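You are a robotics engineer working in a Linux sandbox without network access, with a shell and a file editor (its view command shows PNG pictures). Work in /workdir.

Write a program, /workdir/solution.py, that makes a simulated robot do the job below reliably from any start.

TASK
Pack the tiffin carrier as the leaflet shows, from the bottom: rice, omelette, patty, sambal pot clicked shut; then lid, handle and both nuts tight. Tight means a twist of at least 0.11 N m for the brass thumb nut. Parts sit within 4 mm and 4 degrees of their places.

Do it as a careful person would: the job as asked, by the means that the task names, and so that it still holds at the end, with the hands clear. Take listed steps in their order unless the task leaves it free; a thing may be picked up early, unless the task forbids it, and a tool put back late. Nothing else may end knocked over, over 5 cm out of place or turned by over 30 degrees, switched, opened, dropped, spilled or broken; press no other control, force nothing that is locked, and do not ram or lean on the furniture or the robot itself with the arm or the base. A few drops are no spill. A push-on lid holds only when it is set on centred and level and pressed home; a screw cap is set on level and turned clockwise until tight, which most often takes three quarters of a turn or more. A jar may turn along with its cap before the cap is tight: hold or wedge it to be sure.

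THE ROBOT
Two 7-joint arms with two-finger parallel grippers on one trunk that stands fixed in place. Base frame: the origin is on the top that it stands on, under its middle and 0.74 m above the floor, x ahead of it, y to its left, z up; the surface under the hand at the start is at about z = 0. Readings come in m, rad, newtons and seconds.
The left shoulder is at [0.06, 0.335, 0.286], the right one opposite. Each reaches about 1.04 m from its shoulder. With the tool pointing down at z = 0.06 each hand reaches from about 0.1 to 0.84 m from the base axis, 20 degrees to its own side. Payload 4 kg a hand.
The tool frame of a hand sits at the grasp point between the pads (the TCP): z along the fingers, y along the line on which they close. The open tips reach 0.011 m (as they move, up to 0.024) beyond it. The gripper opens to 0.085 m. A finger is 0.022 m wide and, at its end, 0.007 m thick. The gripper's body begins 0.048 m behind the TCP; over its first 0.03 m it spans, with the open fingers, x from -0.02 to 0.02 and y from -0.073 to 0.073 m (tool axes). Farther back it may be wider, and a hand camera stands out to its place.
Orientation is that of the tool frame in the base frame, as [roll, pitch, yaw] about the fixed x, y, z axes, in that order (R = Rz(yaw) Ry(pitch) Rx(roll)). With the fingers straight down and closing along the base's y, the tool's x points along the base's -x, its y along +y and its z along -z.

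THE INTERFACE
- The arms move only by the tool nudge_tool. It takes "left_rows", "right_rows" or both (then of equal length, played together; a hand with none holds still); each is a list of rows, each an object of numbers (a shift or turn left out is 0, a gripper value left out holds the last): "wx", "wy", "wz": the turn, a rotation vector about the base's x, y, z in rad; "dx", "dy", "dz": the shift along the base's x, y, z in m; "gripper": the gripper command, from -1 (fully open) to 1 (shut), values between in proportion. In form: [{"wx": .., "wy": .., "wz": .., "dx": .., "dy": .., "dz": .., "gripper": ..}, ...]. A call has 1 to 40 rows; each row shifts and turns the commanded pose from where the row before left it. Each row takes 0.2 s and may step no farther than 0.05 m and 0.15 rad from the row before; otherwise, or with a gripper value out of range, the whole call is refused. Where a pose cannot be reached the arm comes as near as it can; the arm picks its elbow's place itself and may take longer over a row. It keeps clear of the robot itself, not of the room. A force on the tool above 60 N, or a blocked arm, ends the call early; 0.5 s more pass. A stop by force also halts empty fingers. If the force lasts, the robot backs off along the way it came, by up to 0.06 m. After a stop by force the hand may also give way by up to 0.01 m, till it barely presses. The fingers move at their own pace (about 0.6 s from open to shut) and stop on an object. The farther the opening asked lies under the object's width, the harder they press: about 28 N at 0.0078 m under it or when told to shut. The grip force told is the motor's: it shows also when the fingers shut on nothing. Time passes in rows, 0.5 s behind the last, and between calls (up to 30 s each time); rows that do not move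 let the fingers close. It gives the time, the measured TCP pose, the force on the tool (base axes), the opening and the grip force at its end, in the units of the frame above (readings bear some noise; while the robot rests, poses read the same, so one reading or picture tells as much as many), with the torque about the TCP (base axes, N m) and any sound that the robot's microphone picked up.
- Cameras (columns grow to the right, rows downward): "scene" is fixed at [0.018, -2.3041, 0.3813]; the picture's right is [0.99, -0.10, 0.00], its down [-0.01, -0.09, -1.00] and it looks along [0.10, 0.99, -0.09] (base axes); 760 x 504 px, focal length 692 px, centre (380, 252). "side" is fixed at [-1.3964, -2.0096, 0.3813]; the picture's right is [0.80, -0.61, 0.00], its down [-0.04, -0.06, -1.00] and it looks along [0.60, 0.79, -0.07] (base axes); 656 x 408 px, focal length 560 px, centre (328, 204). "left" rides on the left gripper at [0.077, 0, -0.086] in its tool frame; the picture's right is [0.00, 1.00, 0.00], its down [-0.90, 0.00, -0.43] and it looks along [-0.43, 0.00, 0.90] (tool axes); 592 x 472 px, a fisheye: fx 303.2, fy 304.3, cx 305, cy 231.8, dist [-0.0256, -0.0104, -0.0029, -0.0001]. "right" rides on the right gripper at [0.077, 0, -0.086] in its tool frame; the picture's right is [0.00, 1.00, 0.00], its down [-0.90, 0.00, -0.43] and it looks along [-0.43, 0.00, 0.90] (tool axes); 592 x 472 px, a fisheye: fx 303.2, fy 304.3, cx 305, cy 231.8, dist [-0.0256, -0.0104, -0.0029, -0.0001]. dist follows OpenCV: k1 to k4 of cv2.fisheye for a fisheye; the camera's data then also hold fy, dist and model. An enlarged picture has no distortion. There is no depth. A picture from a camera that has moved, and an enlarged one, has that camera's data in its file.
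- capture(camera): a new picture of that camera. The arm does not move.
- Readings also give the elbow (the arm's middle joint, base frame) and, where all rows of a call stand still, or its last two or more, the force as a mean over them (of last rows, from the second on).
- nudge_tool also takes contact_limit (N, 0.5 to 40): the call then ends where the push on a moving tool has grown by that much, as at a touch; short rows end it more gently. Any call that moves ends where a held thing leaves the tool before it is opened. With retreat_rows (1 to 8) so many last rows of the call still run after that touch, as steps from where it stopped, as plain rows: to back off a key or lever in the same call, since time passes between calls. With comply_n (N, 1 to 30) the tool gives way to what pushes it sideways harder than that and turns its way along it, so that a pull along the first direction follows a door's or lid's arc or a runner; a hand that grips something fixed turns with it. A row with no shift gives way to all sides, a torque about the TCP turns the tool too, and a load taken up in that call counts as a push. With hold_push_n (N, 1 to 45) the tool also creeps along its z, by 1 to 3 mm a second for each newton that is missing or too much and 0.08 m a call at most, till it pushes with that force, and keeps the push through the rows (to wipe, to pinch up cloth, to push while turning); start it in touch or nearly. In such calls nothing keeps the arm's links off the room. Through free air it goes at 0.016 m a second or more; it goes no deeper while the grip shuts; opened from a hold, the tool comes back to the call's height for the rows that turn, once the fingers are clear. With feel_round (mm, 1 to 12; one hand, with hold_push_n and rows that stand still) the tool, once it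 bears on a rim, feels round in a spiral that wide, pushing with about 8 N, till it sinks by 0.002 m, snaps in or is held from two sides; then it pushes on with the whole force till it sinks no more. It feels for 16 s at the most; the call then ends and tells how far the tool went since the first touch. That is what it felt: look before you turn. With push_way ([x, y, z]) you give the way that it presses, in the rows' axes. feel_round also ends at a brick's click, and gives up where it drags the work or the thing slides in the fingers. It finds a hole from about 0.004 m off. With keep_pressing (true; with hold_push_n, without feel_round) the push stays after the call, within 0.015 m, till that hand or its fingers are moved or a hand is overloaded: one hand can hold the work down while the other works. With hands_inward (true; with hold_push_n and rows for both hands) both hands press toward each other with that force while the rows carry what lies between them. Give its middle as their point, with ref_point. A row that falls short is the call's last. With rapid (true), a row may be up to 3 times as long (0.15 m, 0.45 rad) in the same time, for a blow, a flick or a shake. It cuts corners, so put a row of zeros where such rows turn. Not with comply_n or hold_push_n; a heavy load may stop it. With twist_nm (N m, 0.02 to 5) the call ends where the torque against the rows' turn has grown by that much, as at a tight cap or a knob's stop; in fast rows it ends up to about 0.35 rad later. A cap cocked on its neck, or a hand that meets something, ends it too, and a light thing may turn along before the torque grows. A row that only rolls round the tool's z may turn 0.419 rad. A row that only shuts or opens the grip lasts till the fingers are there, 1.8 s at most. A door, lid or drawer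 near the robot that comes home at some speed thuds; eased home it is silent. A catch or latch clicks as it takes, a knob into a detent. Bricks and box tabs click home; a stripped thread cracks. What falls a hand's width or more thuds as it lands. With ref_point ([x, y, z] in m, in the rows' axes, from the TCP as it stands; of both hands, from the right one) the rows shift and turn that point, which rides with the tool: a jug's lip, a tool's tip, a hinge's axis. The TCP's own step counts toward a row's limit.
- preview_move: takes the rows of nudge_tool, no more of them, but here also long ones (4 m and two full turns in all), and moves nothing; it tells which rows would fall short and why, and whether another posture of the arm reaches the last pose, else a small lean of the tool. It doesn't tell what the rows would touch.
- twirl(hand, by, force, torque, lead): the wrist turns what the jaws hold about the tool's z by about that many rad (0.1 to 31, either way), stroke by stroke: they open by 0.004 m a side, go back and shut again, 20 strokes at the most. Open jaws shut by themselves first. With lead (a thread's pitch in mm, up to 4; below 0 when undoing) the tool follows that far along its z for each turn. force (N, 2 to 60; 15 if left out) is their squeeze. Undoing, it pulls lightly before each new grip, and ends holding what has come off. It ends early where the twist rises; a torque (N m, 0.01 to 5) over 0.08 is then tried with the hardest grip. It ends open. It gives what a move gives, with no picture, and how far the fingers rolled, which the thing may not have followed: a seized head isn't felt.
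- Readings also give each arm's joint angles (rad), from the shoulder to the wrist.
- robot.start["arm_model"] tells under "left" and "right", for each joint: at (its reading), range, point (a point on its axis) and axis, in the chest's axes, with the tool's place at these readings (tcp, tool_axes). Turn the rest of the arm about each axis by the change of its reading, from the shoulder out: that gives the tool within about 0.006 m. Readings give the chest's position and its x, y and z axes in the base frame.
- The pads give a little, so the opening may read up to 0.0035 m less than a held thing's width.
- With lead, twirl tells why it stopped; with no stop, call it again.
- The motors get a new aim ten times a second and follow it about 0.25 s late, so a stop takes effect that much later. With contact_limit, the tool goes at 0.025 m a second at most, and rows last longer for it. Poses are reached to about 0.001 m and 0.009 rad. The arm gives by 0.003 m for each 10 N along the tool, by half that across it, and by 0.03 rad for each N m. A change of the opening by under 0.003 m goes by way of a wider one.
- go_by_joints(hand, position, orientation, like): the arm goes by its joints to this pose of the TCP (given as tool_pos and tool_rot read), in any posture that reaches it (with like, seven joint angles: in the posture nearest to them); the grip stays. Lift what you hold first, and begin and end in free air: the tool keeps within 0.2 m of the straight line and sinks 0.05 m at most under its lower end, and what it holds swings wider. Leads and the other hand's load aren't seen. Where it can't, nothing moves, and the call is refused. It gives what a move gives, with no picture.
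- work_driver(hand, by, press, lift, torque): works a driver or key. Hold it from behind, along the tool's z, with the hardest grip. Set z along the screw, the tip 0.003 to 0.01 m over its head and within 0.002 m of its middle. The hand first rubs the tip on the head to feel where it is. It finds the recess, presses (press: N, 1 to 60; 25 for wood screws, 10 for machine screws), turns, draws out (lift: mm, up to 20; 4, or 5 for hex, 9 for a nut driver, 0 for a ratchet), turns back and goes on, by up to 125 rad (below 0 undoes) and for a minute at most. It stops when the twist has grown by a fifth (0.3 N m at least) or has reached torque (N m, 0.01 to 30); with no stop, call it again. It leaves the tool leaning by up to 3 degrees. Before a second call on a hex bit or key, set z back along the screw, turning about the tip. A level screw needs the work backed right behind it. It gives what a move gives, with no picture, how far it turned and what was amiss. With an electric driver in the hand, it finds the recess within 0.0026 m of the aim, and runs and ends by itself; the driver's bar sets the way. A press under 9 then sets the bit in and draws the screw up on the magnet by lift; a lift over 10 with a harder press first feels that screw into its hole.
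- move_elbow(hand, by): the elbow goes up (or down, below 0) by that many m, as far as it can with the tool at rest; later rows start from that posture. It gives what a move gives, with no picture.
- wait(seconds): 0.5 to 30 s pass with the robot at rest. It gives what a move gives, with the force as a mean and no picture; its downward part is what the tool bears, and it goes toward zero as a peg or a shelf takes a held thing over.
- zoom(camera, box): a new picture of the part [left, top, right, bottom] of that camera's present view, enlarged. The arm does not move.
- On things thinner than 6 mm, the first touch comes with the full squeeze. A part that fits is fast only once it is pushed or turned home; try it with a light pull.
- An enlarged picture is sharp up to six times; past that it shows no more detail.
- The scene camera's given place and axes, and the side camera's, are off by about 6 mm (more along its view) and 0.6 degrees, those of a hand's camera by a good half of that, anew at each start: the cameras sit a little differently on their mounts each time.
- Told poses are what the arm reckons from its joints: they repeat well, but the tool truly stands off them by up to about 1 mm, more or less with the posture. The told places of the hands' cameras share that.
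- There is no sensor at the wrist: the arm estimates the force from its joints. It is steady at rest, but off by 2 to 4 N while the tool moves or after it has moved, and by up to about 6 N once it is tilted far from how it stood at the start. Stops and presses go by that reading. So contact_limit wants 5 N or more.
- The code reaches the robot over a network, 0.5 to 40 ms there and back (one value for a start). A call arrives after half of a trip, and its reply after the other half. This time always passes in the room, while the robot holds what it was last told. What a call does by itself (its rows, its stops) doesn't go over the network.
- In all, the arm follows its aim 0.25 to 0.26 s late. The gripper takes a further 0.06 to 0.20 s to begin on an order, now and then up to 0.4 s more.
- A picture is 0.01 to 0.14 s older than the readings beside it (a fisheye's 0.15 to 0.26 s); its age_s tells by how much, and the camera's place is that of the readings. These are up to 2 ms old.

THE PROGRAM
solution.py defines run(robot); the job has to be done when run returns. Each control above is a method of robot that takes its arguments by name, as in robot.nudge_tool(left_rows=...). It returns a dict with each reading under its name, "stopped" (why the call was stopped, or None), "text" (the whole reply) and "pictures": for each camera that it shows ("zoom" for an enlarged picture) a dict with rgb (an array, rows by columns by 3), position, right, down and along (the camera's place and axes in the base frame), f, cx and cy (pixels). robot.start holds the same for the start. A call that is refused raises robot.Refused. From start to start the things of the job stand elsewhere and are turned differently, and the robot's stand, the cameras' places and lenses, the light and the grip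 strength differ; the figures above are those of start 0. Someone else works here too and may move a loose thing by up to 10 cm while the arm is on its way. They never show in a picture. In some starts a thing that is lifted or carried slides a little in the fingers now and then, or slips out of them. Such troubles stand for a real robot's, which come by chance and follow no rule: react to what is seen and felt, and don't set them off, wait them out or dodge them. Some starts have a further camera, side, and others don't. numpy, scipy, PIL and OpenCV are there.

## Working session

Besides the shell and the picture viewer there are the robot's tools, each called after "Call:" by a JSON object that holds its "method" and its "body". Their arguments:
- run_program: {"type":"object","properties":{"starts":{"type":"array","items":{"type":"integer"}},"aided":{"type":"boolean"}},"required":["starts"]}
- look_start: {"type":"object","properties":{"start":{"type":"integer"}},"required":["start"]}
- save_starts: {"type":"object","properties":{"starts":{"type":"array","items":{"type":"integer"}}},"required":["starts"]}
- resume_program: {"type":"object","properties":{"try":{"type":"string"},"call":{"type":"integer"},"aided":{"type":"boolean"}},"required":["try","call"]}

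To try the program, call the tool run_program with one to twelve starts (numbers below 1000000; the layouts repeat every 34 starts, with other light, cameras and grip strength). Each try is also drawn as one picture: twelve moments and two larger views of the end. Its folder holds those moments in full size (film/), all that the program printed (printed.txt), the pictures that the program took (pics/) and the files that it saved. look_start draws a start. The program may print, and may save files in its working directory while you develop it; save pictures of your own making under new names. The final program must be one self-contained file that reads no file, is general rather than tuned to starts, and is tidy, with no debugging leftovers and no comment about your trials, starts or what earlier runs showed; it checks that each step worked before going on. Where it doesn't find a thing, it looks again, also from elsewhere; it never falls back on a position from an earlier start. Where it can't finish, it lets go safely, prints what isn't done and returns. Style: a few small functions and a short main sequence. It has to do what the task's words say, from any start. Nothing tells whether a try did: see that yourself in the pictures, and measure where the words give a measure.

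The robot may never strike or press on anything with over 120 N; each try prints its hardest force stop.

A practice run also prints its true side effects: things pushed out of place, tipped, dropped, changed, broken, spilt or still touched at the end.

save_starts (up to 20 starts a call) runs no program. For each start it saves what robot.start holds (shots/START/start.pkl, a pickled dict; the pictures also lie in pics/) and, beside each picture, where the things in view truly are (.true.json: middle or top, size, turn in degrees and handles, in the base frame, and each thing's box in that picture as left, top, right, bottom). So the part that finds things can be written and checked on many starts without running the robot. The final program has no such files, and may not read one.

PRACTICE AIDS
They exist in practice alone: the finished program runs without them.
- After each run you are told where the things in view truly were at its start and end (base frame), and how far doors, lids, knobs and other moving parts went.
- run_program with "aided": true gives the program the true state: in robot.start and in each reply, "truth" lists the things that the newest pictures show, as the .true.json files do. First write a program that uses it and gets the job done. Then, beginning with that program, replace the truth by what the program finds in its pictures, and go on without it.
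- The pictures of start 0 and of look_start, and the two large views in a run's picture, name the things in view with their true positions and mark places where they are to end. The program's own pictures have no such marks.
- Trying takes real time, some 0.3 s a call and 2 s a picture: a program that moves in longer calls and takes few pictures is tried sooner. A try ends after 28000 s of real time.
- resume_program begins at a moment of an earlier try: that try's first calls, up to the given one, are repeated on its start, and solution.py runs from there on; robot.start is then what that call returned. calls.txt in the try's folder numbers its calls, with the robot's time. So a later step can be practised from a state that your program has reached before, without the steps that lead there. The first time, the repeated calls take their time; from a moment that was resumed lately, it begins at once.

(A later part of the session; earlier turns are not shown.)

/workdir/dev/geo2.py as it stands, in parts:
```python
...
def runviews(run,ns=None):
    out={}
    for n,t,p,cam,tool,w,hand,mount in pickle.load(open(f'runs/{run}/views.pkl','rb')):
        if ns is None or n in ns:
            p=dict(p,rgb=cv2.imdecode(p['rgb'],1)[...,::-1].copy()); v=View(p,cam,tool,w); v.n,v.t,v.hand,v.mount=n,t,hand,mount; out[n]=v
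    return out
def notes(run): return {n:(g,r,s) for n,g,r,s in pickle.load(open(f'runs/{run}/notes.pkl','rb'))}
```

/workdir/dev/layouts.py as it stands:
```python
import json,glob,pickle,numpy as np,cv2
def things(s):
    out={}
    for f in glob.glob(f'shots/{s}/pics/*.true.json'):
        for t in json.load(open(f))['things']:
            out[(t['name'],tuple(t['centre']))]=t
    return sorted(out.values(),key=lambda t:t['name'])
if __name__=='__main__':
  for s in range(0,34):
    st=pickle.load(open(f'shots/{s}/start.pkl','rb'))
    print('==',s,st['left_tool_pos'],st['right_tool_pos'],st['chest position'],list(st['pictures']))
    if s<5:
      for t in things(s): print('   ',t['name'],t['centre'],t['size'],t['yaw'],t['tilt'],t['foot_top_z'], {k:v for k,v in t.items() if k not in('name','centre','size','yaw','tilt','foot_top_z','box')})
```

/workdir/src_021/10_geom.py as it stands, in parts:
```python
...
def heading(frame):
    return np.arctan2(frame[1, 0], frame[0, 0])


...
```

```bash
cd /workdir; cat src/*.py > solution.py; ls dev; cat dev/build.sh dev/ex16.py dev/harness.py dev/fails.py dev/geo2.py dev/ed.py
```

```text
a.png
b.png
ba.py
base.py
build.sh
cal.pkl
calls.py
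colors.py
dent.py
drops.py
ed.py
ex1.py
ex10.py
ex11.py
ex12.py
ex13.py
ex14.py
ex15.py
ex16.py
ex2.py
ex3.py
ex4.py
ex5.py
ex6.py
ex7.py
ex8.py
ex9.py
fails.py
fake.py
fing.py
geo1.py
geo2.py
harness.py
harness_old.py
layouts.py
m0.png
m1.png
m2.png
mc.py
mk_bench.py
mont.py
moves.py
padfit.py
plan.py
plan0.png
plan1.png
plan2.png
reach.py
show.py
slips.py
stats.py
t_59.py
t_after.py
t_carrier.py
t_close.py
t_dbg.py
t_find.py
t_flip.py
t_hold.py
t_hshape.py
t_hvar.py
t_in.py
t_in2.py
t_in3.py
t_loc.py
t_mc.py
t_mc2.py
t_meet.py
t_nut.py
t_plan.py
t_post.py
t_pot.py
t_pot2.py
t_resurvey.py
t_rice.py
t_tin.py
t_tin2.py
t_tinshape.py
t_why.py
#!/bin/bash
# build.sh experiment.py : src + harness + experiment
cd /workdir; cat src/*.py dev/harness.py "$@" > solution.py; python -m py_compile solution.py && wc -l solution.py

ATTEMPTS=6; Job.tighten=lambda s,n:None; hook(Job,"unpack",before=lambda s,f:say("UNPACK"))
DROPPED=set(); RNG=None
def _drop(job):
    load=job.load; k=load.part.kind; stage=len(job.scene.stack)
    if stage in DROPPED: return
    DROPPED.add(stage)
    if RNG.random()>{TIN:.35,NUT:.5}.get(k,.8): return
    arm=load.arm; pl=Planner(job.scene,load.part); s=pl.seating(arm,load.hold)
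    if s is None: return
    job.park(job.other(arm))
    for t in pl.way_up(arm,arm.tool): arm.move(t,.04)
    a=arm.tool; b=pl.way_up(arm,s[1][0])[1]; d=(b-a)[:3,3]; u=RNG.uniform(0,1)
    arm.swing(pl.aloft(arm,shift(*d*u)@a))
    v=unit(d)*RNG.uniform(0,.02); row=dict(dx=v[0],dy=v[1],wz=RNG.uniform(-.08,.08))
    arm.act('nudge_tool',may_stop=True,**{arm.hand+'_rows':[row]*2+[dict(row,gripper=max(-1,1-2*(arm.width+.012)/OPEN))]*3})
    say('DROP',k.name,'u %.2f'%u,arm.tool[:3,3]*1e3)
    raise Trouble('dropped on purpose')
hook(Job,'carry_over',before=_drop)
def main(robot):
    global RNG
    RNG=np.random.default_rng(int(abs(robot.start['left_tool_pos'][0])*1e6+robot.start['pictures']['left']['rgb'].sum())%2**31)
    job=Job(robot); job.insist(job.calibrate); job.insist(job.survey); sc=job.scene
    while sc.to_pack:
        try: job.insist(job.pack_next)
        except Trouble:
            k,x,z=ORDER[len(sc.stack)]; print('Not done:',k.name)
            if k not in SMALL or (job.lookout and any(sc.is_on_carrier(p) for p in sc.loose)): break
            job.withdraw(); job.lookout=None; sc.mishaps,sc.misses=[],[]
            for _ in range(1+(k is POT)): k,x,z=ORDER[len(sc.stack)]; sc.stack.append(Part(k,shift(x*MM,0,z*MM)))
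            if sc.to_pack: job.insist(job.survey)
    job.withdraw()

# ======== development harness
import pickle, sys, time, traceback
np.set_printoptions(precision=2,suppress=True,linewidth=200)
NAMES={TIN:'enamel tin',LID:'enamel lid',OMELETTE:'spring onion omelette',NUT:'brass thumb nut',PATTY:'potato patty',POT:'sambal pot',RICE:'rice mound',POT_LID:'sambal pot lid',FRAME:'tiffin frame',HANDLE:'carrying handle'}
class Spy:
    def __init__(s,robot):
        s.r=robot; s.start=robot.start; s.Refused=robot.Refused; s.log=[]; s.last=robot.start; s.n=0; s.seen=[]
        s.keep('start',{},robot.start)
    def keep(s,name,k,r):
        e={a:b for a,b in r.items() if a!='pictures'}; e['wall']=time.time(); s.log.append((name,k,e)); s.seen=r.get('truth') or s.seen
        if 'left_tool_pos' in r: s.last=r
        if r.get('heard') or (r.get('stopped') and 'as much as was asked' not in r['stopped']): say('  !',name,r.get('heard',''),(r.get('stopped') or '')[:230])
    def __getattr__(s,name):
        f=getattr(s.r,name)
        def g(**k):
            s.n+=1
            try: r=f(**k)
            except s.Refused as e:
                s.log.append((name,k,{'refused':str(e)})); raise
            s.keep(name,k,r); return r
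        return g
SPY=None; VIEWS=[]; NOTES=[]
def say(*a): print(f"[{SPY.n} {SPY.last['t']:.0f}s]" if SPY else '',*a,flush=True)
def perr(p): return np.r_[p[:3,3]*1e3,np.degrees(Rotation.from_matrix(p[:3,:3]).as_rotvec())]
def tnear(kind,p):
    c=[t for t in SPY.seen if t['name']==NAMES[kind]]
    return min(c,key=lambda t:np.linalg.norm(np.array(t['centre'])-p)) if c else None
def versus(kind,place):
    m=Part(kind,place).middle; t=tnear(kind,m); s='at %s tilt %.1f'%(place[:3,3]*1e3,np.degrees(np.arccos(min(1,place[2,2]))))
    if t: s+=' | err %s foot %.0f tilt %s'%((m-t['centre'])[:2]*1e3,t['foot_top_z'][0]*1e3,t.get('tilt'))+('' if kind.is_round else ' dyaw %.1f'%((np.degrees(heading(place))-t['yaw']+90)%180-90))
    return s
def hook(owner,name,before=None,after=None):
    f=globals()[name] if owner is None else getattr(owner,name)
    def g(*a,**k):
        if before: before(*a,**k)
        try: r=f(*a,**k)
        except Missing:
            if name in('locate','locate_rod'): say('  MISSING',name,['%.2f'%n[3] for n in NOTES[-3:] if n[0]==SPY.n],SC[1][:3,3]*1e3)
            raise
        if after: after(r,*a,**k)
        return r
    if owner is None: globals()[name]=g
    else: setattr(owner,name,g)
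SC=[0,None]
def _s(r,views,outline,guesses,*a,**k): SC[:]=r[1],r[0]; NOTES.append((SPY.n,guesses[0],r[0],r[1]))
hook(None,'search',after=_s)
def _v(v,arm,*a,**k): VIEWS.append((SPY.n,SPY.seen,dict(v.picture,rgb=cv2.imencode('.png',v.picture['rgb'][...,::-1])[1]),v.camera,v.tool,v.screens,arm.hand,arm.mount))
hook(Arm,'look',after=_v)
hook(None,'locate',after=lambda r,arm,kind,g,*a,**k:say('  locate',kind.name,'%.2f'%[n[3] for n in NOTES[-3:] if n[2] is r][0],versus(kind,r),'moved %.1f'%(gap(r,g[0])*1e3)))
def _rod(r,arm,sight,tip):
    t=tnear(FRAME,tip); e=''
    if t:
        T=apply(pose((*t['centre'][:2],.23))@turn(z=np.radians(t['yaw'])),[(.066,0,0),(-.066,0,0)]); e=min(r-T,key=np.linalg.norm)*1e3
    say('  rod %.2f'%SC[0],(r-tip)*1e3,'err',e)
hook(None,'locate_rod',after=_rod)
hook(None,'hold_seen',after=lambda r,arm,kind,hold:say('  hold %.2f'%SC[0],perr(hold@inverse(r)),versus(kind,arm.tool@inverse(r)),'g %.1f'%arm.reading('grip_force')))
hook(None,'squeeze',after=lambda r,arm,kind:say('  squeeze w %.1f g %.1f'%(arm.width*1e3,arm.reading('grip_force'))))
hook(None,'lower',after=lambda r,arm,kind,goal:say('  lower %.1f'%((arm.tool[2,3]-goal[2,3])*1e3),'F',arm.reading('wrist_force'),'off',difference(arm.tool,goal)[:2]*1e3,'stop' if arm.readings['stopped'] else ''))
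hook(Planner,'plan',after=lambda r,s,*a:say(' plan',s.part.kind.name,r[0].hand,'lean %.0f'%np.degrees(lean(r[2])),'relay' if r[3] is not None else ''))
hook(Job,'pack_next',before=lambda s:say('PACK',s.scene.to_pack[0].name),)
hook(Scene,'add_to_stack',after=lambda r,s,p:say(' seated',perr(s.stack[-1].place)))
hook(Job,'find_on_carrier',after=lambda r,s:say(' on carrier?',r,'%.2f'%SC[0]))
hook(Job,'set_down',before=lambda s,spot:say(' set down',spot[:3,3]*1e3))
def _sv(r,s):
    say('survey',len(s.scene.loose),'board',perr(s.scene.board)[[0,1,5]],'frame',perr(s.scene.frame.place)[[0,1,5]])
hook(Job,'survey',after=_sv)
def _act(r,arm,control,*a,**k):
    if control=='twirl': say('  twirl',arm.tool[:3,3]*1e3,'lean %.1f'%np.degrees(lean(arm.tool)),'j7 %.2f'%arm.reading('joint angles')[6],arm.readings.get('fingers rolled'),arm.readings.get('strokes'))
hook(Arm,'act',after=_act)
_run=run
def run(robot):
    global SPY
    out=open('out.txt','w'); old=sys.stdout; sys.stdout=out; t0=time.time(); SPY=Spy(robot)
    try: globals().get('main',_run)(SPY)
    except Exception: traceback.print_exc(file=out); traceback.print_exc(file=old,limit=-1)
    sys.stdout=old; out.close(); L=open('out.txt').read().split('\n')
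    print('real %.0f s, robot %.0f s, calls %d, cpu %.0f, seated %d'%(time.time()-t0,SPY.last['t'],SPY.n,time.process_time(),sum(' seated ' in l for l in L)),[l[9:60] for l in L if l.startswith(('Trouble','Not done','The hands'))][:4])
    pickle.dump(SPY.log,open('spy.pkl','wb')); pickle.dump(VIEWS,open('views.pkl','wb')); pickle.dump(NOTES,open('notes.pkl','wb'))
import sys,glob,pickle,re,numpy as np
tot=bad=0
NM={'tin':'enamel tin','lid':'enamel lid','omelette':'spring onion omelette','nut':'brass thumb nut','patty':'potato patty','sambal pot':'sambal pot','rice':'rice mound','pot lid':'sambal pot lid','handle':'carrying handle'}
for r in sorted(glob.glob(f'runs/{sys.argv[1]}*')):
    T=open(r+'/out.txt').read().split('\n'); L=pickle.load(open(r+'/spy.pkl','rb')); n=0; drop=None; tr=[]
    for l in T:
        m=re.match(r'\[(\d+) ',l)
        if m: n=int(m[1])
        m=re.search(r'frame \[(.*?)\]',l)
        if m: fr=np.array(m[1].split(),float)
        if 'DROP' in l: tot+=1; drop=(n,l.split('DROP')[1]); tr=[]
        if 'UNPACK' in l: tr.append('UNPACK')
        if ' seated' in l and 'UNPACK' not in tr: drop=None; tr=[]
        if l.startswith('Trouble') and 'purpose' not in l: tr.append(l[9:48])
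        if l.startswith('Not done'):
            bad+=1; k=l.split(': ')[1]; seen={}
            for _,_,e in L[(drop or (n-40,))[0]+2:n+1]:
                for i,t in enumerate(e.get('truth') or []):
                    if t['name']==NM[k]: seen[tuple(np.round(t['centre'],2))]=(t['centre'],t['tilt'])
            v=[(np.round((np.array(c)[:2]*1e3-fr[:2])).tolist(),c[2],t) for c,t in seen.values()]
            u=[]; [u.append(x) for x in tr if x not in u]
            print(r[9:],n,k,'| drop',drop,'frame',fr,'\n     rel',v[:4],'\n     ',u); drop=None; tr=[]
print(tot,bad)
import sys,glob,pickle,json; sys.path.insert(0,'dev')
exec(''.join(open(f).read() for f in sorted(glob.glob('src/*.py'))))
np.set_printoptions(precision=2,suppress=True,linewidth=200)
def tpose(t): return pose(np.array(t['centre'])-[0,0,t['size'][2]/2])@turn(z=np.radians(t['yaw']))
def loadviews(run):
    out=[]
    for tag,t,p,cam,tool,w,hand,mount in pickle.load(open(f'runs/{run}/views.pkl','rb')):
        p=dict(p,rgb=cv2.imdecode(p['rgb'],1)[...,::-1].copy()); v=View(p,cam,tool,hand_boxes(w)[:10] if np.isscalar(w) else w); v.tag,v.t,v.hand,v.mount=tag,t,hand,mount; out.append(v)
    return out
def draw(view,outline,place,im=None,col=(255,0,255),sc=1,r=1):
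    if im is None: im=cv2.resize(view.picture['rgb'][...,::-1],None,fx=sc,fy=sc,interpolation=cv2.INTER_CUBIC)
    e=outline(apply(inverse(place),view.eye)/MM); P=apply(place,e[:,:3]*MM); al=e[:,3:6]@place[:3,:3].T
    P=P+e[:,6:]*MM*unit(np.cross(P-view.eye,al)); ok=view.shows(P)
    for (u,v),o in zip((to_pixels(view.picture,view.camera,P)*sc-.5).clip(-9999,9999),ok):
        if o: cv2.circle(im,(int(u*16),int(v*16)),int(16*r),col,-1,cv2.LINE_AA,4)
    return im
def mont(ims,cols,out='dev/a.png',sc=1):
    ims=[cv2.resize(i,None,fx=sc,fy=sc,interpolation=cv2.INTER_AREA) if sc!=1 else i for i in ims]
    H=max(i.shape[0] for i in ims);W=max(i.shape[1] for i in ims); M=np.zeros((-(-len(ims)//cols)*H,cols*W,3),np.uint8)
    for k,im in enumerate(ims): M[k//cols*H:k//cols*H+im.shape[0],k%cols*W:k%cols*W+im.shape[1]]=im
    cv2.imwrite(out,M)
bgr=lambda v:v.picture['rgb'][...,::-1].copy()
from scipy.optimize import least_squares
def shape_fit(groups,make,p0,sig,reaches=(4,3,2,1.2,.8,.5,.4,.3),wob=.3):
    """groups: list of (views, pose); make(p)->outline.  joint fit of the shape, poses and a small per-view shift"""
    keys=list(p0); x=np.array([p0[k] for k in keys],float); x0=x.copy(); S=np.array([sig.get(k,2) for k in keys])
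    poses=[g[1].copy() for g in groups]; eyes={}
    for gi,(vs,_) in enumerate(groups):
        for v in vs: eyes.setdefault((gi,tuple(v.eye.round(4))),len(eyes))
    W=np.zeros((len(eyes),3)); n=len(x)+4*len(groups)+3*len(eyes)
    for reach in reaches:
        J=[];R=[];Wt=[]
        for gi,(vs,_) in enumerate(groups):
            for v in vs:
                ei=eyes[gi,tuple(v.eye.round(4))]; pl=shift(*W[ei]*MM)@poses[gi]; eye=apply(inverse(pl),v.eye)/MM
                def pts(x):
                    e=make(dict(zip(keys,x)))(eye); P=apply(pl,e[:,:3]*MM); return P+e[:,6:]*MM*unit(np.cross(P-v.eye,e[:,3:6]@pl[:3,:3].T))
                P=pts(x); ok=v.shows(P); f=edge_offsets(v,make(dict(zip(keys,x))),pl,reach*MM)
                if not len(f): continue
                j=np.zeros((len(f),n))
                for k in range(len(x)):
                    for d in(1e-4,-1e-4):
                        y=x.copy(); y[k]+=d; Q=pts(y)
                        if Q.shape==P.shape: j[:,k]=np.sum((Q-P)[ok]*f[:,3:6],1)/d/MM; break
                o=len(x)+4*gi; j[:,o:o+3]=f[:,3:6]; j[:,o+3]=np.cross(f[:,:3]-pl[:3,3],f[:,3:6])[:,2]/.06
                o=len(x)+4*len(groups)+3*ei; j[:,o:o+3]=f[:,3:6]
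                J.append(j);R.append(f[:,6]/MM);Wt.append(f[:,7])
        J=np.vstack(J);R=np.concatenate(R);Wt=np.concatenate(Wt); st=np.zeros(n)
        pri=np.r_[S,np.tile([5,5,1e-3,5],len(groups)),np.full(3*len(eyes),wob)]; pv=np.r_[x0-x,np.zeros(4*len(groups)),-W.ravel()]
        for sp in np.array([1,.7,.5,.35,.25])*reach:
            w=Wt/(1+((R-J@st)/sp)**2)**2/reach**2
            st=np.linalg.solve(J.T*w@J+np.diag(pri**-2.),J.T*w@R+pv/pri**2)
        x+=st[:len(x)]
        for gi in range(len(groups)):
            d=st[len(x)+4*gi:][:4]; poses[gi]=shift(*d[:3]*MM)@poses[gi]@turn(z=d[3]/60)
        W+=st[len(x)+4*len(groups):].reshape(-1,3)
    res=R-J@st; print({k:round(float(a),2) for k,a in zip(keys,x)},'inl',np.mean(abs(res)<.2).round(2),'wob',W.std(0))
    for g,p in zip(groups,poses): print('  pose err',difference(p,g[1])[:3]*1e3,np.degrees(difference(p,g[1])[5]).round(2))
    return dict(zip(keys,x)),poses,lambda gi,v:shift(*W[eyes[gi,tuple(v.eye.round(4))]]*MM)@poses[gi]
def footpose(t):
    p=tpose(t); p[2,3]=t['foot_top_z'][0]; return p
ALL=lambda:[loadviews('006_start8'),loadviews('006_start13')]
def groups_of(runs,tag): return [([v for v in V if v.tag==tag],footpose([v for v in V if v.tag==tag][0].t)) for V in runs if any(v.tag==tag for v in V)]
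from layouts import things
def startviews(s):
    st=pickle.load(open(f'shots/{s}/start.pkl','rb')); out=[]
    for h in HANDS:
        p=st['pictures'][h]; out.append(View(p,camera_pose(p),pose(st[h+'_tool_pos'],Rotation.from_euler('xyz',st[h+'_tool_rot']).as_matrix()),hand_boxes(st[h+'_width'])[:10]))
    return out
def truth_of(s):
    T=[t for t in things(s) if 'tilt' in t]; b=[t for t in T if 'board' in t['name']]
    return T,(pose((*b[0]['centre'][:2],0))@turn(z=np.radians(b[0]['yaw']+90)) if b else None)
SURV=[0,2,9,11,15,17,18,21,26,30,33]
def loadspy(run):
    L=pickle.load(open(f'runs/{run}/spy.pkl','rb'))
    for n,k,e in L:
        for p in e.get('pictures',{}).values(): p['rgb']=cv2.imdecode(p['rgb'],1)[...,::-1].copy()
    return L
class Replay:
    Refused=RuntimeError
    def __init__(s,L): s.L=L; s.start=L[0][2]; s.i=0
    def __getattr__(s,name):
        def g(**k):
            s.i+=1; assert s.L[s.i][0]==name,(s.i,name,s.L[s.i][0]); return s.L[s.i][2]
        return g
NM={'enamel tin':TIN,'enamel lid':LID,'spring onion omelette':OMELETTE,'brass thumb nut':NUT,'potato patty':PATTY,'sambal pot':POT,'rice mound':RICE,'sambal pot lid':POT_LID,'tiffin frame':FRAME,'carrying handle':HANDLE}
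def runviews(run,ns=None):
    out={}
    for n,t,p,cam,tool,w,hand,mount in pickle.load(open(f'runs/{run}/views.pkl','rb')):
        if ns is None or n in ns:
            p=dict(p,rgb=cv2.imdecode(p['rgb'],1)[...,::-1].copy()); v=View(p,cam,tool,w); v.n,v.t,v.hand,v.mount=n,t,hand,mount; out[n]=v
    return out
def notes(run): return {n:(g,r,s) for n,g,r,s in pickle.load(open(f'runs/{run}/notes.pkl','rb'))}
def sub(p,a,b,n=1):
    p='/workdir/src/'+p; s=open(p).read(); assert s.count(a)>=1,(p,a); assert n!=1 or s.count(a)==1,(p,'many',a); open(p,'w').write(s.replace(a,b))
```

```bash
cd /workdir; python dev/fails.py 022 | cut -c1-260; cat dev/t_dbg.py; cat dev/mc.py
```

```text
start0 486 omelette | drop (316, ' omelette u 0.97 [262.4 137.1 329.4]') frame [269.86 200.81 167.85] 
     rel [([-4.0, 9.0], 0.067, 180)] 
      ['the omelette is not to be seen']
start0 739 patty | drop (569, ' patty u 0.81 [274.1 190.8 330.1]') frame [269.09 201.08 167.72] 
     rel [([-11.0, -14.0], 0.111, 180)] 
      ['the patty is not to be seen']
start0 971 tin | drop (777, ' tin u 0.33 [298.2 130.8 329.8]') frame [269.09 201.08 167.72] 
     rel [([-1.0, -0.0], 0.036, 0), ([-1.0, -0.0], 0.078, 0), ([-1.0, -0.0], 0.12, 0), ([151.0, -344.0], 0.047, 20)] 
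      ['the tin is not where it was']
start10 1022 handle | drop (872, ' handle u 0.99 [259.2 -69.5 329.7]') frame [311.02 -74.3    1.1 ] 
     rel [([-77.0, 147.0], 0.02, 90)] 
      ['the handle is not where it was']
start15 205 tin | drop (36, ' tin u 0.84 [ 308.9 -192.2  330. ]') frame [ 322.73 -189.22   89.93] 
     rel [([-60.0, 23.0], 0.043, 2), ([90.0, 201.0], 0.031, 0), ([-155.0, -341.0], 0.03, 8), ([90.0, -199.0], 0.031, 0)] 
      ['stopped in row 8 (left hand): the force', 'stopped (left hand): the held thing lef']
start18 961 handle | drop (747, ' handle u 0.01 [ 305.9 -165.   330.6]') frame [ 223.48 -152.31  108.62] 
     rel [([86.0, 3.0], 0.02, 90), ([79.0, 3.0], 0.02, 90)] 
      ['the fingers have no proper hold on the ', 'the handle is not where it was']
start22 490 omelette | drop (322, ' omelette u 0.78 [336.2 247.5 330.2]') frame [338.34 241.04  15.16] 
     rel [([-2.0, 1.0], 0.067, 180)] 
      ['the omelette is not to be seen']
start22 1074 lid | drop (905, ' lid u 0.93 [331.4 282.6 329.8]') frame [338.86 241.15  15.35] 
     rel [([-5.0, 45.0], 0.196, 0)] 
      ['the lid is not to be seen']
start26 244 rice | drop (88, ' rice u 0.94 [274.8  10.9 330. ]') frame [273.43  -1.53  94.78] 
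     rel [([2.0, 17.0], 0.032, 0)] 
      ['there is no way to take hold of the ric']
start26 517 omelette | drop (346, ' omelette u 0.81 [253.7 -34.8 330.4]') frame [273.27  -0.6   94.95] 
     rel [([-2.0, -5.0], 0.067, 0)] 
      ['the omelette is not to be seen']
start3 252 rice | drop (83, ' rice u 0.56 [283.6 110.4 330.4]') frame [322.48 110.5   90.02] 
     rel [([-48.0, -2.0], 0.074, 0)] 
      ['there is no way to take hold of the ric']
start3 742 omelette | drop (559, ' omelette u 0.91 [325.5  80.4 330.1]') frame [322.99 111.99  90.09] 
     rel [([2.0, -8.0], 0.067, 0)] 
      ['the omelette is not to be seen']
start3 1144 tin | drop (996, ' tin u 0.61 [306.   52.8 329.6]') frame [322.64 110.61  90.03] 
     rel [([0.0, 0.0], 0.036, 0), ([0.0, 0.0], 0.078, 0), ([-2.0, 1.0], 0.12, 0), ([-4.0, -5.0], 0.163, 6)] 
      ['the tin is not to be seen']
start31 290 rice | drop (121, ' rice u 0.56 [365.1 290.6 329.8]') frame [371.94 114.44 110.62] 
     rel [([-9.0, 186.0], 0.028, 0)] 
      ['there is no way to take hold of the ric']
start31 775 tin | drop None frame [371.68 115.05 110.79] 
     rel [([1.0, -0.0], 0.036, 0), ([-39.0, 276.0], 0.031, 0), ([-156.0, -157.0], 0.031, 0), ([43.0, -234.0], 0.031, 0)] 
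      ['stopped in row 24 (left hand): the forc', 'UNPACK', 'stopped in row 8 (right hand): the held', 'stopped in row 8 (left hand): the held ', 'the fingers have no proper hold on the ', 'stopped in row 10 (left hand): the forc']
start7 248 rice | drop (87, ' rice u 0.72 [173.9 -42.1 329.8]') frame [162.   -61.14  53.68] 
     rel [([-11.0, -10.0], 0.032, 0)] 
      ['there is no way to take hold of the ric']
start7 770 patty | drop (592, ' patty u 0.47 [160.4 -64.8 329.8]') frame [162.97 -60.41  53.87] 
     rel [([-8.0, -28.0], 0.113, 176)] 
      ['the patty is not to be seen']
start9 540 tin | drop (369, ' tin u 0.69 [286.5 137.6 330.7]') frame [321.52  12.33  89.96] 
     rel [([1.0, -1.0], 0.036, 0), ([1.0, -1.0], 0.078, 0), ([-268.0, 78.0], 0.023, 180), ([111.0, -220.0], 0.031, 0)] 
      ['there is no way to take hold of the tin', 'the tin is not where it was']
67 18
exec(open('dev/mc.py').read())
run='022_start31'; V=runviews(run); s=31
views=[V[k] for k in sorted(V) if k<=142 and 'dist' in V[k].picture][-4:]
sc,arms=scene_of(s); sc.board=shift(.33715,.10478)@turn(z=np.radians(.53)); sc.frame.place=shift(.37194,.11444,.008)@turn(z=np.radians(110.6))
sc.stack=[Part(k,shift(x*MM,0,z*MM)) for k,x,z in ORDER[:1]]; kinds=sorted(sc.to_pack,key=PLAINEST_FIRST.index)
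sc.loose=sc.find(kinds,views)
print([(p.kind.name,(p.place[:3,3]*1e3).round().tolist()) for p in sc.loose if p.kind in(TIN,RICE)])
print([(t['name'],t['centre']) for t in views[1].t if NM.get(t['name']) in(TIN,RICE)])
p=[p for p in sc.loose if p.kind is RICE][0]; tin=sc.tin_round(p)
for z in (p.place[2,3],.0125):
  for r in (0,5,10,15,19,22):
    q=Part(RICE,shift(*(tin.place[:2,3]+(-r*MM,0)),z)); sc.loose=[x for x in sc.loose if x.kind is not RICE]+[q]
    try: Planner(sc,q).plan(arms); print(z,r,'ok')
    except Trouble: print(z,r,'no')
exec(open('dev/geo2.py').read())
import time,warnings; warnings.simplefilter('ignore')
class R: pass
def scene_of(s):
    T,B=truth_of(s)
    if B is None: return None,None
    rb=R(); rb.start=pickle.load(open(f'shots/{s}/start.pkl','rb')); arms=[Arm(rb,h) for h in HANDS]; sc=Scene(B)
    for t in T:
        if 'leaflet' in t['name']: sc.leaflet=pose((*t['centre'][:2],0))@turn(z=np.radians(t['yaw']+90))
        elif t['name'] in NM:
            k=NM[t['name']]; P=sc.resting(k,np.array(t['centre']),np.radians(t['yaw']))[0]
            if abs(np.degrees(lean(P))-t['tilt'])>5:
                l=apply(inverse(B),t['centre'])[:2]; by=abs(l)-BOARD_HALF; o=B[:3,:2]@(np.sign(l)*(by==by.max())); P=sc.lying(k,np.array(t['centre']),np.radians(t['yaw']),np.radians(t['tilt']),o)
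            if k is FRAME: sc.frame=Part(k,P)
            else: sc.loose.append(Part(k,P))
    return sc,arms
def free(sc,p,m=0.004):
    pl=Planner(sc,p); c=p.cloud; loc=np.abs(apply(inverse(sc.board),c)[:,:2])
    if (loc>WORKTOP_HALF-.01).any(): return False
    if cdist(c[:,:2],pl.points[pl.points[:,2]<.06][:,:2]).min()<m: return False
    for o in sc.loose+[sc.frame]:
        if o is not p and o.kind is not HANDLE and cdist(c[:,:2],o.middle[None,:2]).min()<o.kind.radius*MM+m: return False
        if o is not p and p.kind is not HANDLE and cdist(o.cloud[:,:2],p.middle[None,:2]).min()<p.kind.radius*MM+m: return False
    return True
def drawscene(sc,extra=()):
    im=np.full((500,1000,3),255,np.uint8); px=lambda p:(int(500-p[1]*500),int(430-p[0]*500))
    for half in(BOARD_HALF,WORKTOP_HALF):
        cv2.polylines(im,[np.array([px(apply(sc.board,(a*half[0],b*half[1],0))) for a,b in((1,1),(1,-1),(-1,-1),(-1,1))])],True,(150,150,150))
    for c in sc.fixtures()+[sc.carrier()]+[p.cloud for p in sc.loose]:
        for p in c: cv2.circle(im,px(p),1,(90,90,90),-1)
    for p,col in extra: cv2.circle(im,px(p),4,col,-1)
    return im
```

```bash
cd /workdir; sed -n 1,60p runs/022_start15/out.txt | cut -c1-200; grep -n "" runs/022_start0/out.txt | sed -n '/777 /,+40p' | cut -c1-200 | head -50; cat dev/show.py
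```

```text
[22 38s] survey 13 board [ 336.6  -185.92    0.05] frame [ 322.83 -189.81   89.68]
[22 38s] PACK tin
[22 38s]  plan tin right lean 0 
[28 59s]   locate tin 0.83 at [257.92  11.93   7.94] tilt 0.0 | err [-0.09 -0.06] foot 8 tilt 0 dyaw 0.1 moved 1.8
[31 64s]   squeeze w 3.6 g 38.9
[36 72s]   ! nudge_tool thud 
[36 72s] DROP tin u 0.84 [ 308.9 -192.2  330. ]
Trouble: dropped on purpose
[56 98s] survey 13 board [ 336.4  -187.04    0.04] frame [ 322.55 -188.67   90.36]
[56 98s] PACK tin
[56 98s]  plan tin left lean 0 
[63 120s]   locate tin 0.46 at [ 266.53 -168.55    8.23] tilt 0.2 | err [ 3.46 -0.56] foot 5 tilt 10 dyaw 0.8 moved 6.6
Trouble: stopped in row 8 (left hand): the force on the tool changed by as much as was asked; the commanded pose now lies on the row's line, as far along as the tool got
[84 146s] survey 13 board [ 336.61 -186.71    0.05] frame [ 322.58 -188.91   90.12]
[84 146s] PACK tin
[84 146s]  plan tin left lean 0 
[91 177s]   locate tin 0.49 at [ 268.87 -169.75    8.15] tilt 0.2 | err [ 4.85 -1.66] foot 5 tilt 10 dyaw 3.0 moved 8.6
Trouble: stopped in row 8 (left hand): the force on the tool changed by as much as was asked; the commanded pose now lies on the row's line, as far along as the tool got
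[112 213s] survey 13 board [ 336.5  -186.88    0.01] frame [ 323.03 -188.48   90.29]
[112 213s] PACK tin
[112 213s]  plan tin left lean 0 
[119 236s]   locate tin 0.47 at [ 267.65 -168.87    8.09] tilt 0.3 | err [ 3.78 -0.87] foot 5 tilt 10 dyaw 0.0 moved 6.8
Trouble: stopped in row 8 (left hand): the force on the tool changed by as much as was asked; the commanded pose now lies on the row's line, as far along as the tool got
[142 264s] survey 13 board [ 336.71 -187.12    0.08] frame [ 323.05 -189.03   89.69]
[142 264s] PACK tin
[142 264s]  plan tin left lean 0 
[149 296s]   locate tin 0.52 at [ 262.89 -167.57    8.12] tilt 0.9 | err [-1.45  0.36] foot 5 tilt 10 dyaw -2.6 moved 2.0
[156 305s]   squeeze w 3.6 g 38.9
[161 319s]   ! go_by_joints thud stopped (left hand): the held thing left the tool; the commanded pose is now the measured one
Trouble: stopped (left hand): the held thing left the tool; the commanded pose is now the measured one
[169 329s]   MISSING locate ['0.25'] [ 323.8  -191.2    15.41]
[169 329s]  on carrier? False 0.25
[187 351s] survey 13 board [ 336.76 -186.8     0.02] frame [ 322.73 -189.22   89.93]
[187 351s] PACK tin
[187 351s]  plan tin left lean 0 
[194 375s]   locate tin 0.84 at [246.85 -78.64   7.64] tilt 0.2 | err [-0.09 -0.61] foot 8 tilt 0 dyaw 0.3 moved 1.0
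[201 384s]   squeeze w 3.6 g 39.1
[205 391s]   ! go_by_joints thud, thud stopped (left hand): the held thing left the tool; the commanded pose is now the measured one
Trouble: stopped (left hand): the held thing left the tool; the commanded pose is now the measured one
Not done: tin
141:[777 1381s]   ! nudge_tool thud 
142:[777 1381s] DROP tin u 0.33 [298.2 130.8 329.8]
143:Trouble: dropped on purpose
144:[811 1438s] survey 6 board [337.7  212.51   0.17] frame [269.09 201.08 167.72]
145:[811 1438s] PACK tin
146:[811 1438s]  plan tin right lean 0 
147:[816 1459s]   MISSING locate ['0.39'] [ 422.07 -138.83    7.9 ]
148:Trouble: the tin is not where it was
149:[849 1516s] survey 6 board [337.46 213.02   0.14] frame [269.09 201.08 167.72]
150:[849 1516s] PACK tin
151:[849 1516s]  plan tin right lean 0 
152:[854 1540s]   MISSING locate ['0.30'] [ 422.48 -137.52    7.91]
153:Trouble: the tin is not where it was
154:[887 1596s] survey 6 board [337.96 212.03   0.18] frame [269.09 201.08 167.72]
155:[887 1596s] PACK tin
156:[887 1596s]  plan tin left lean 8 
157:[894 1632s]   MISSING locate ['0.17'] [188.53 618.25   7.98]
158:Trouble: the tin is not where it was
159:[926 1690s] survey 6 board [337.62 212.53   0.14] frame [269.09 201.08 167.72]
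160:[926 1690s] PACK tin
161:[926 1690s]  plan tin right lean 0 
162:[931 1713s]   MISSING locate ['0.28'] [ 426.4  -148.34    8.  ]
163:Trouble: the tin is not where it was
164:[964 1762s] survey 6 board [337.85 212.44   0.14] frame [269.09 201.08 167.72]
165:[964 1762s] PACK tin
166:[964 1762s]  plan tin left lean 8 
167:[971 1791s]   MISSING locate ['0.16'] [174.21 618.16   6.95]
168:Trouble: the tin is not where it was
169:Not done: tin
exec(open('dev/geo2.py').read())
ims=[]
for spec in sys.argv[2:]:
    run,kind,ns=spec.split(':'); ns=list(map(int,ns.split(','))); V=runviews(run,ns); N=notes(run)
    for n in ns:
        v=V[n]; im=draw(v,globals()[kind].outline,N[n][1],r=1.5) if kind and n in N else bgr(v); cv2.putText(im,f'{run[4:]} {n}'+(' %.2f'%N[n][2] if n in N else ''),(5,22),0,.7,(0,255,255),2); ims.append(im)
mont(ims,int(sys.argv[1]),sc=min(1,1500/int(sys.argv[1])/600))
```

```bash
cd /workdir; python dev/show.py 3 022_start15:TIN:63,91,149 022_start0:TIN:816,854,931; python - <<'E'
exec(open('dev/geo2.py').read())
for run,ns in (('022_start15',[63,91,119,149]),('022_start0',[816,854,931])):
    V=runviews(run,ns); N=notes(run)
    for n in ns:
        g=N[n][0]; t=min([t for t in V[n].t if t['name']=='enamel tin'],key=lambda t:np.linalg.norm(np.array(t['centre'])-g[:3,3]))
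        print(run,n,t['centre'],t['yaw'],t['tilt'],'guess',g[:3,3]*1e3,np.degrees(heading(g)))
E
```

```text
022_start15 63 [0.263, -0.168, 0.039] -106.0 10 guess [ 260.   -167.75    8.04] 70.1305416350757
022_start15 91 [0.264, -0.168, 0.039] -105.0 10 guess [ 260.39 -168.52    8.02] 70.29828561985923
022_start15 119 [0.264, -0.168, 0.039] -107.0 10 guess [ 260.89 -168.2     8.06] 68.89600173200103
022_start15 149 [0.264, -0.168, 0.039] -107.0 10 guess [ 260.92 -168.03    8.03] 68.9526379012747
022_start0 816 [0.42, -0.142, 0.046] 157.0 20 guess [ 423.32 -139.78    8.  ] 151.7514159016767
022_start0 854 [0.42, -0.142, 0.046] 157.0 20 guess [ 422.38 -139.44    8.  ] 151.75647620102504
022_start0 931 [0.42, -0.143, 0.047] 157.0 20 guess [ 422.85 -139.84    8.  ] 151.73915925656286
```

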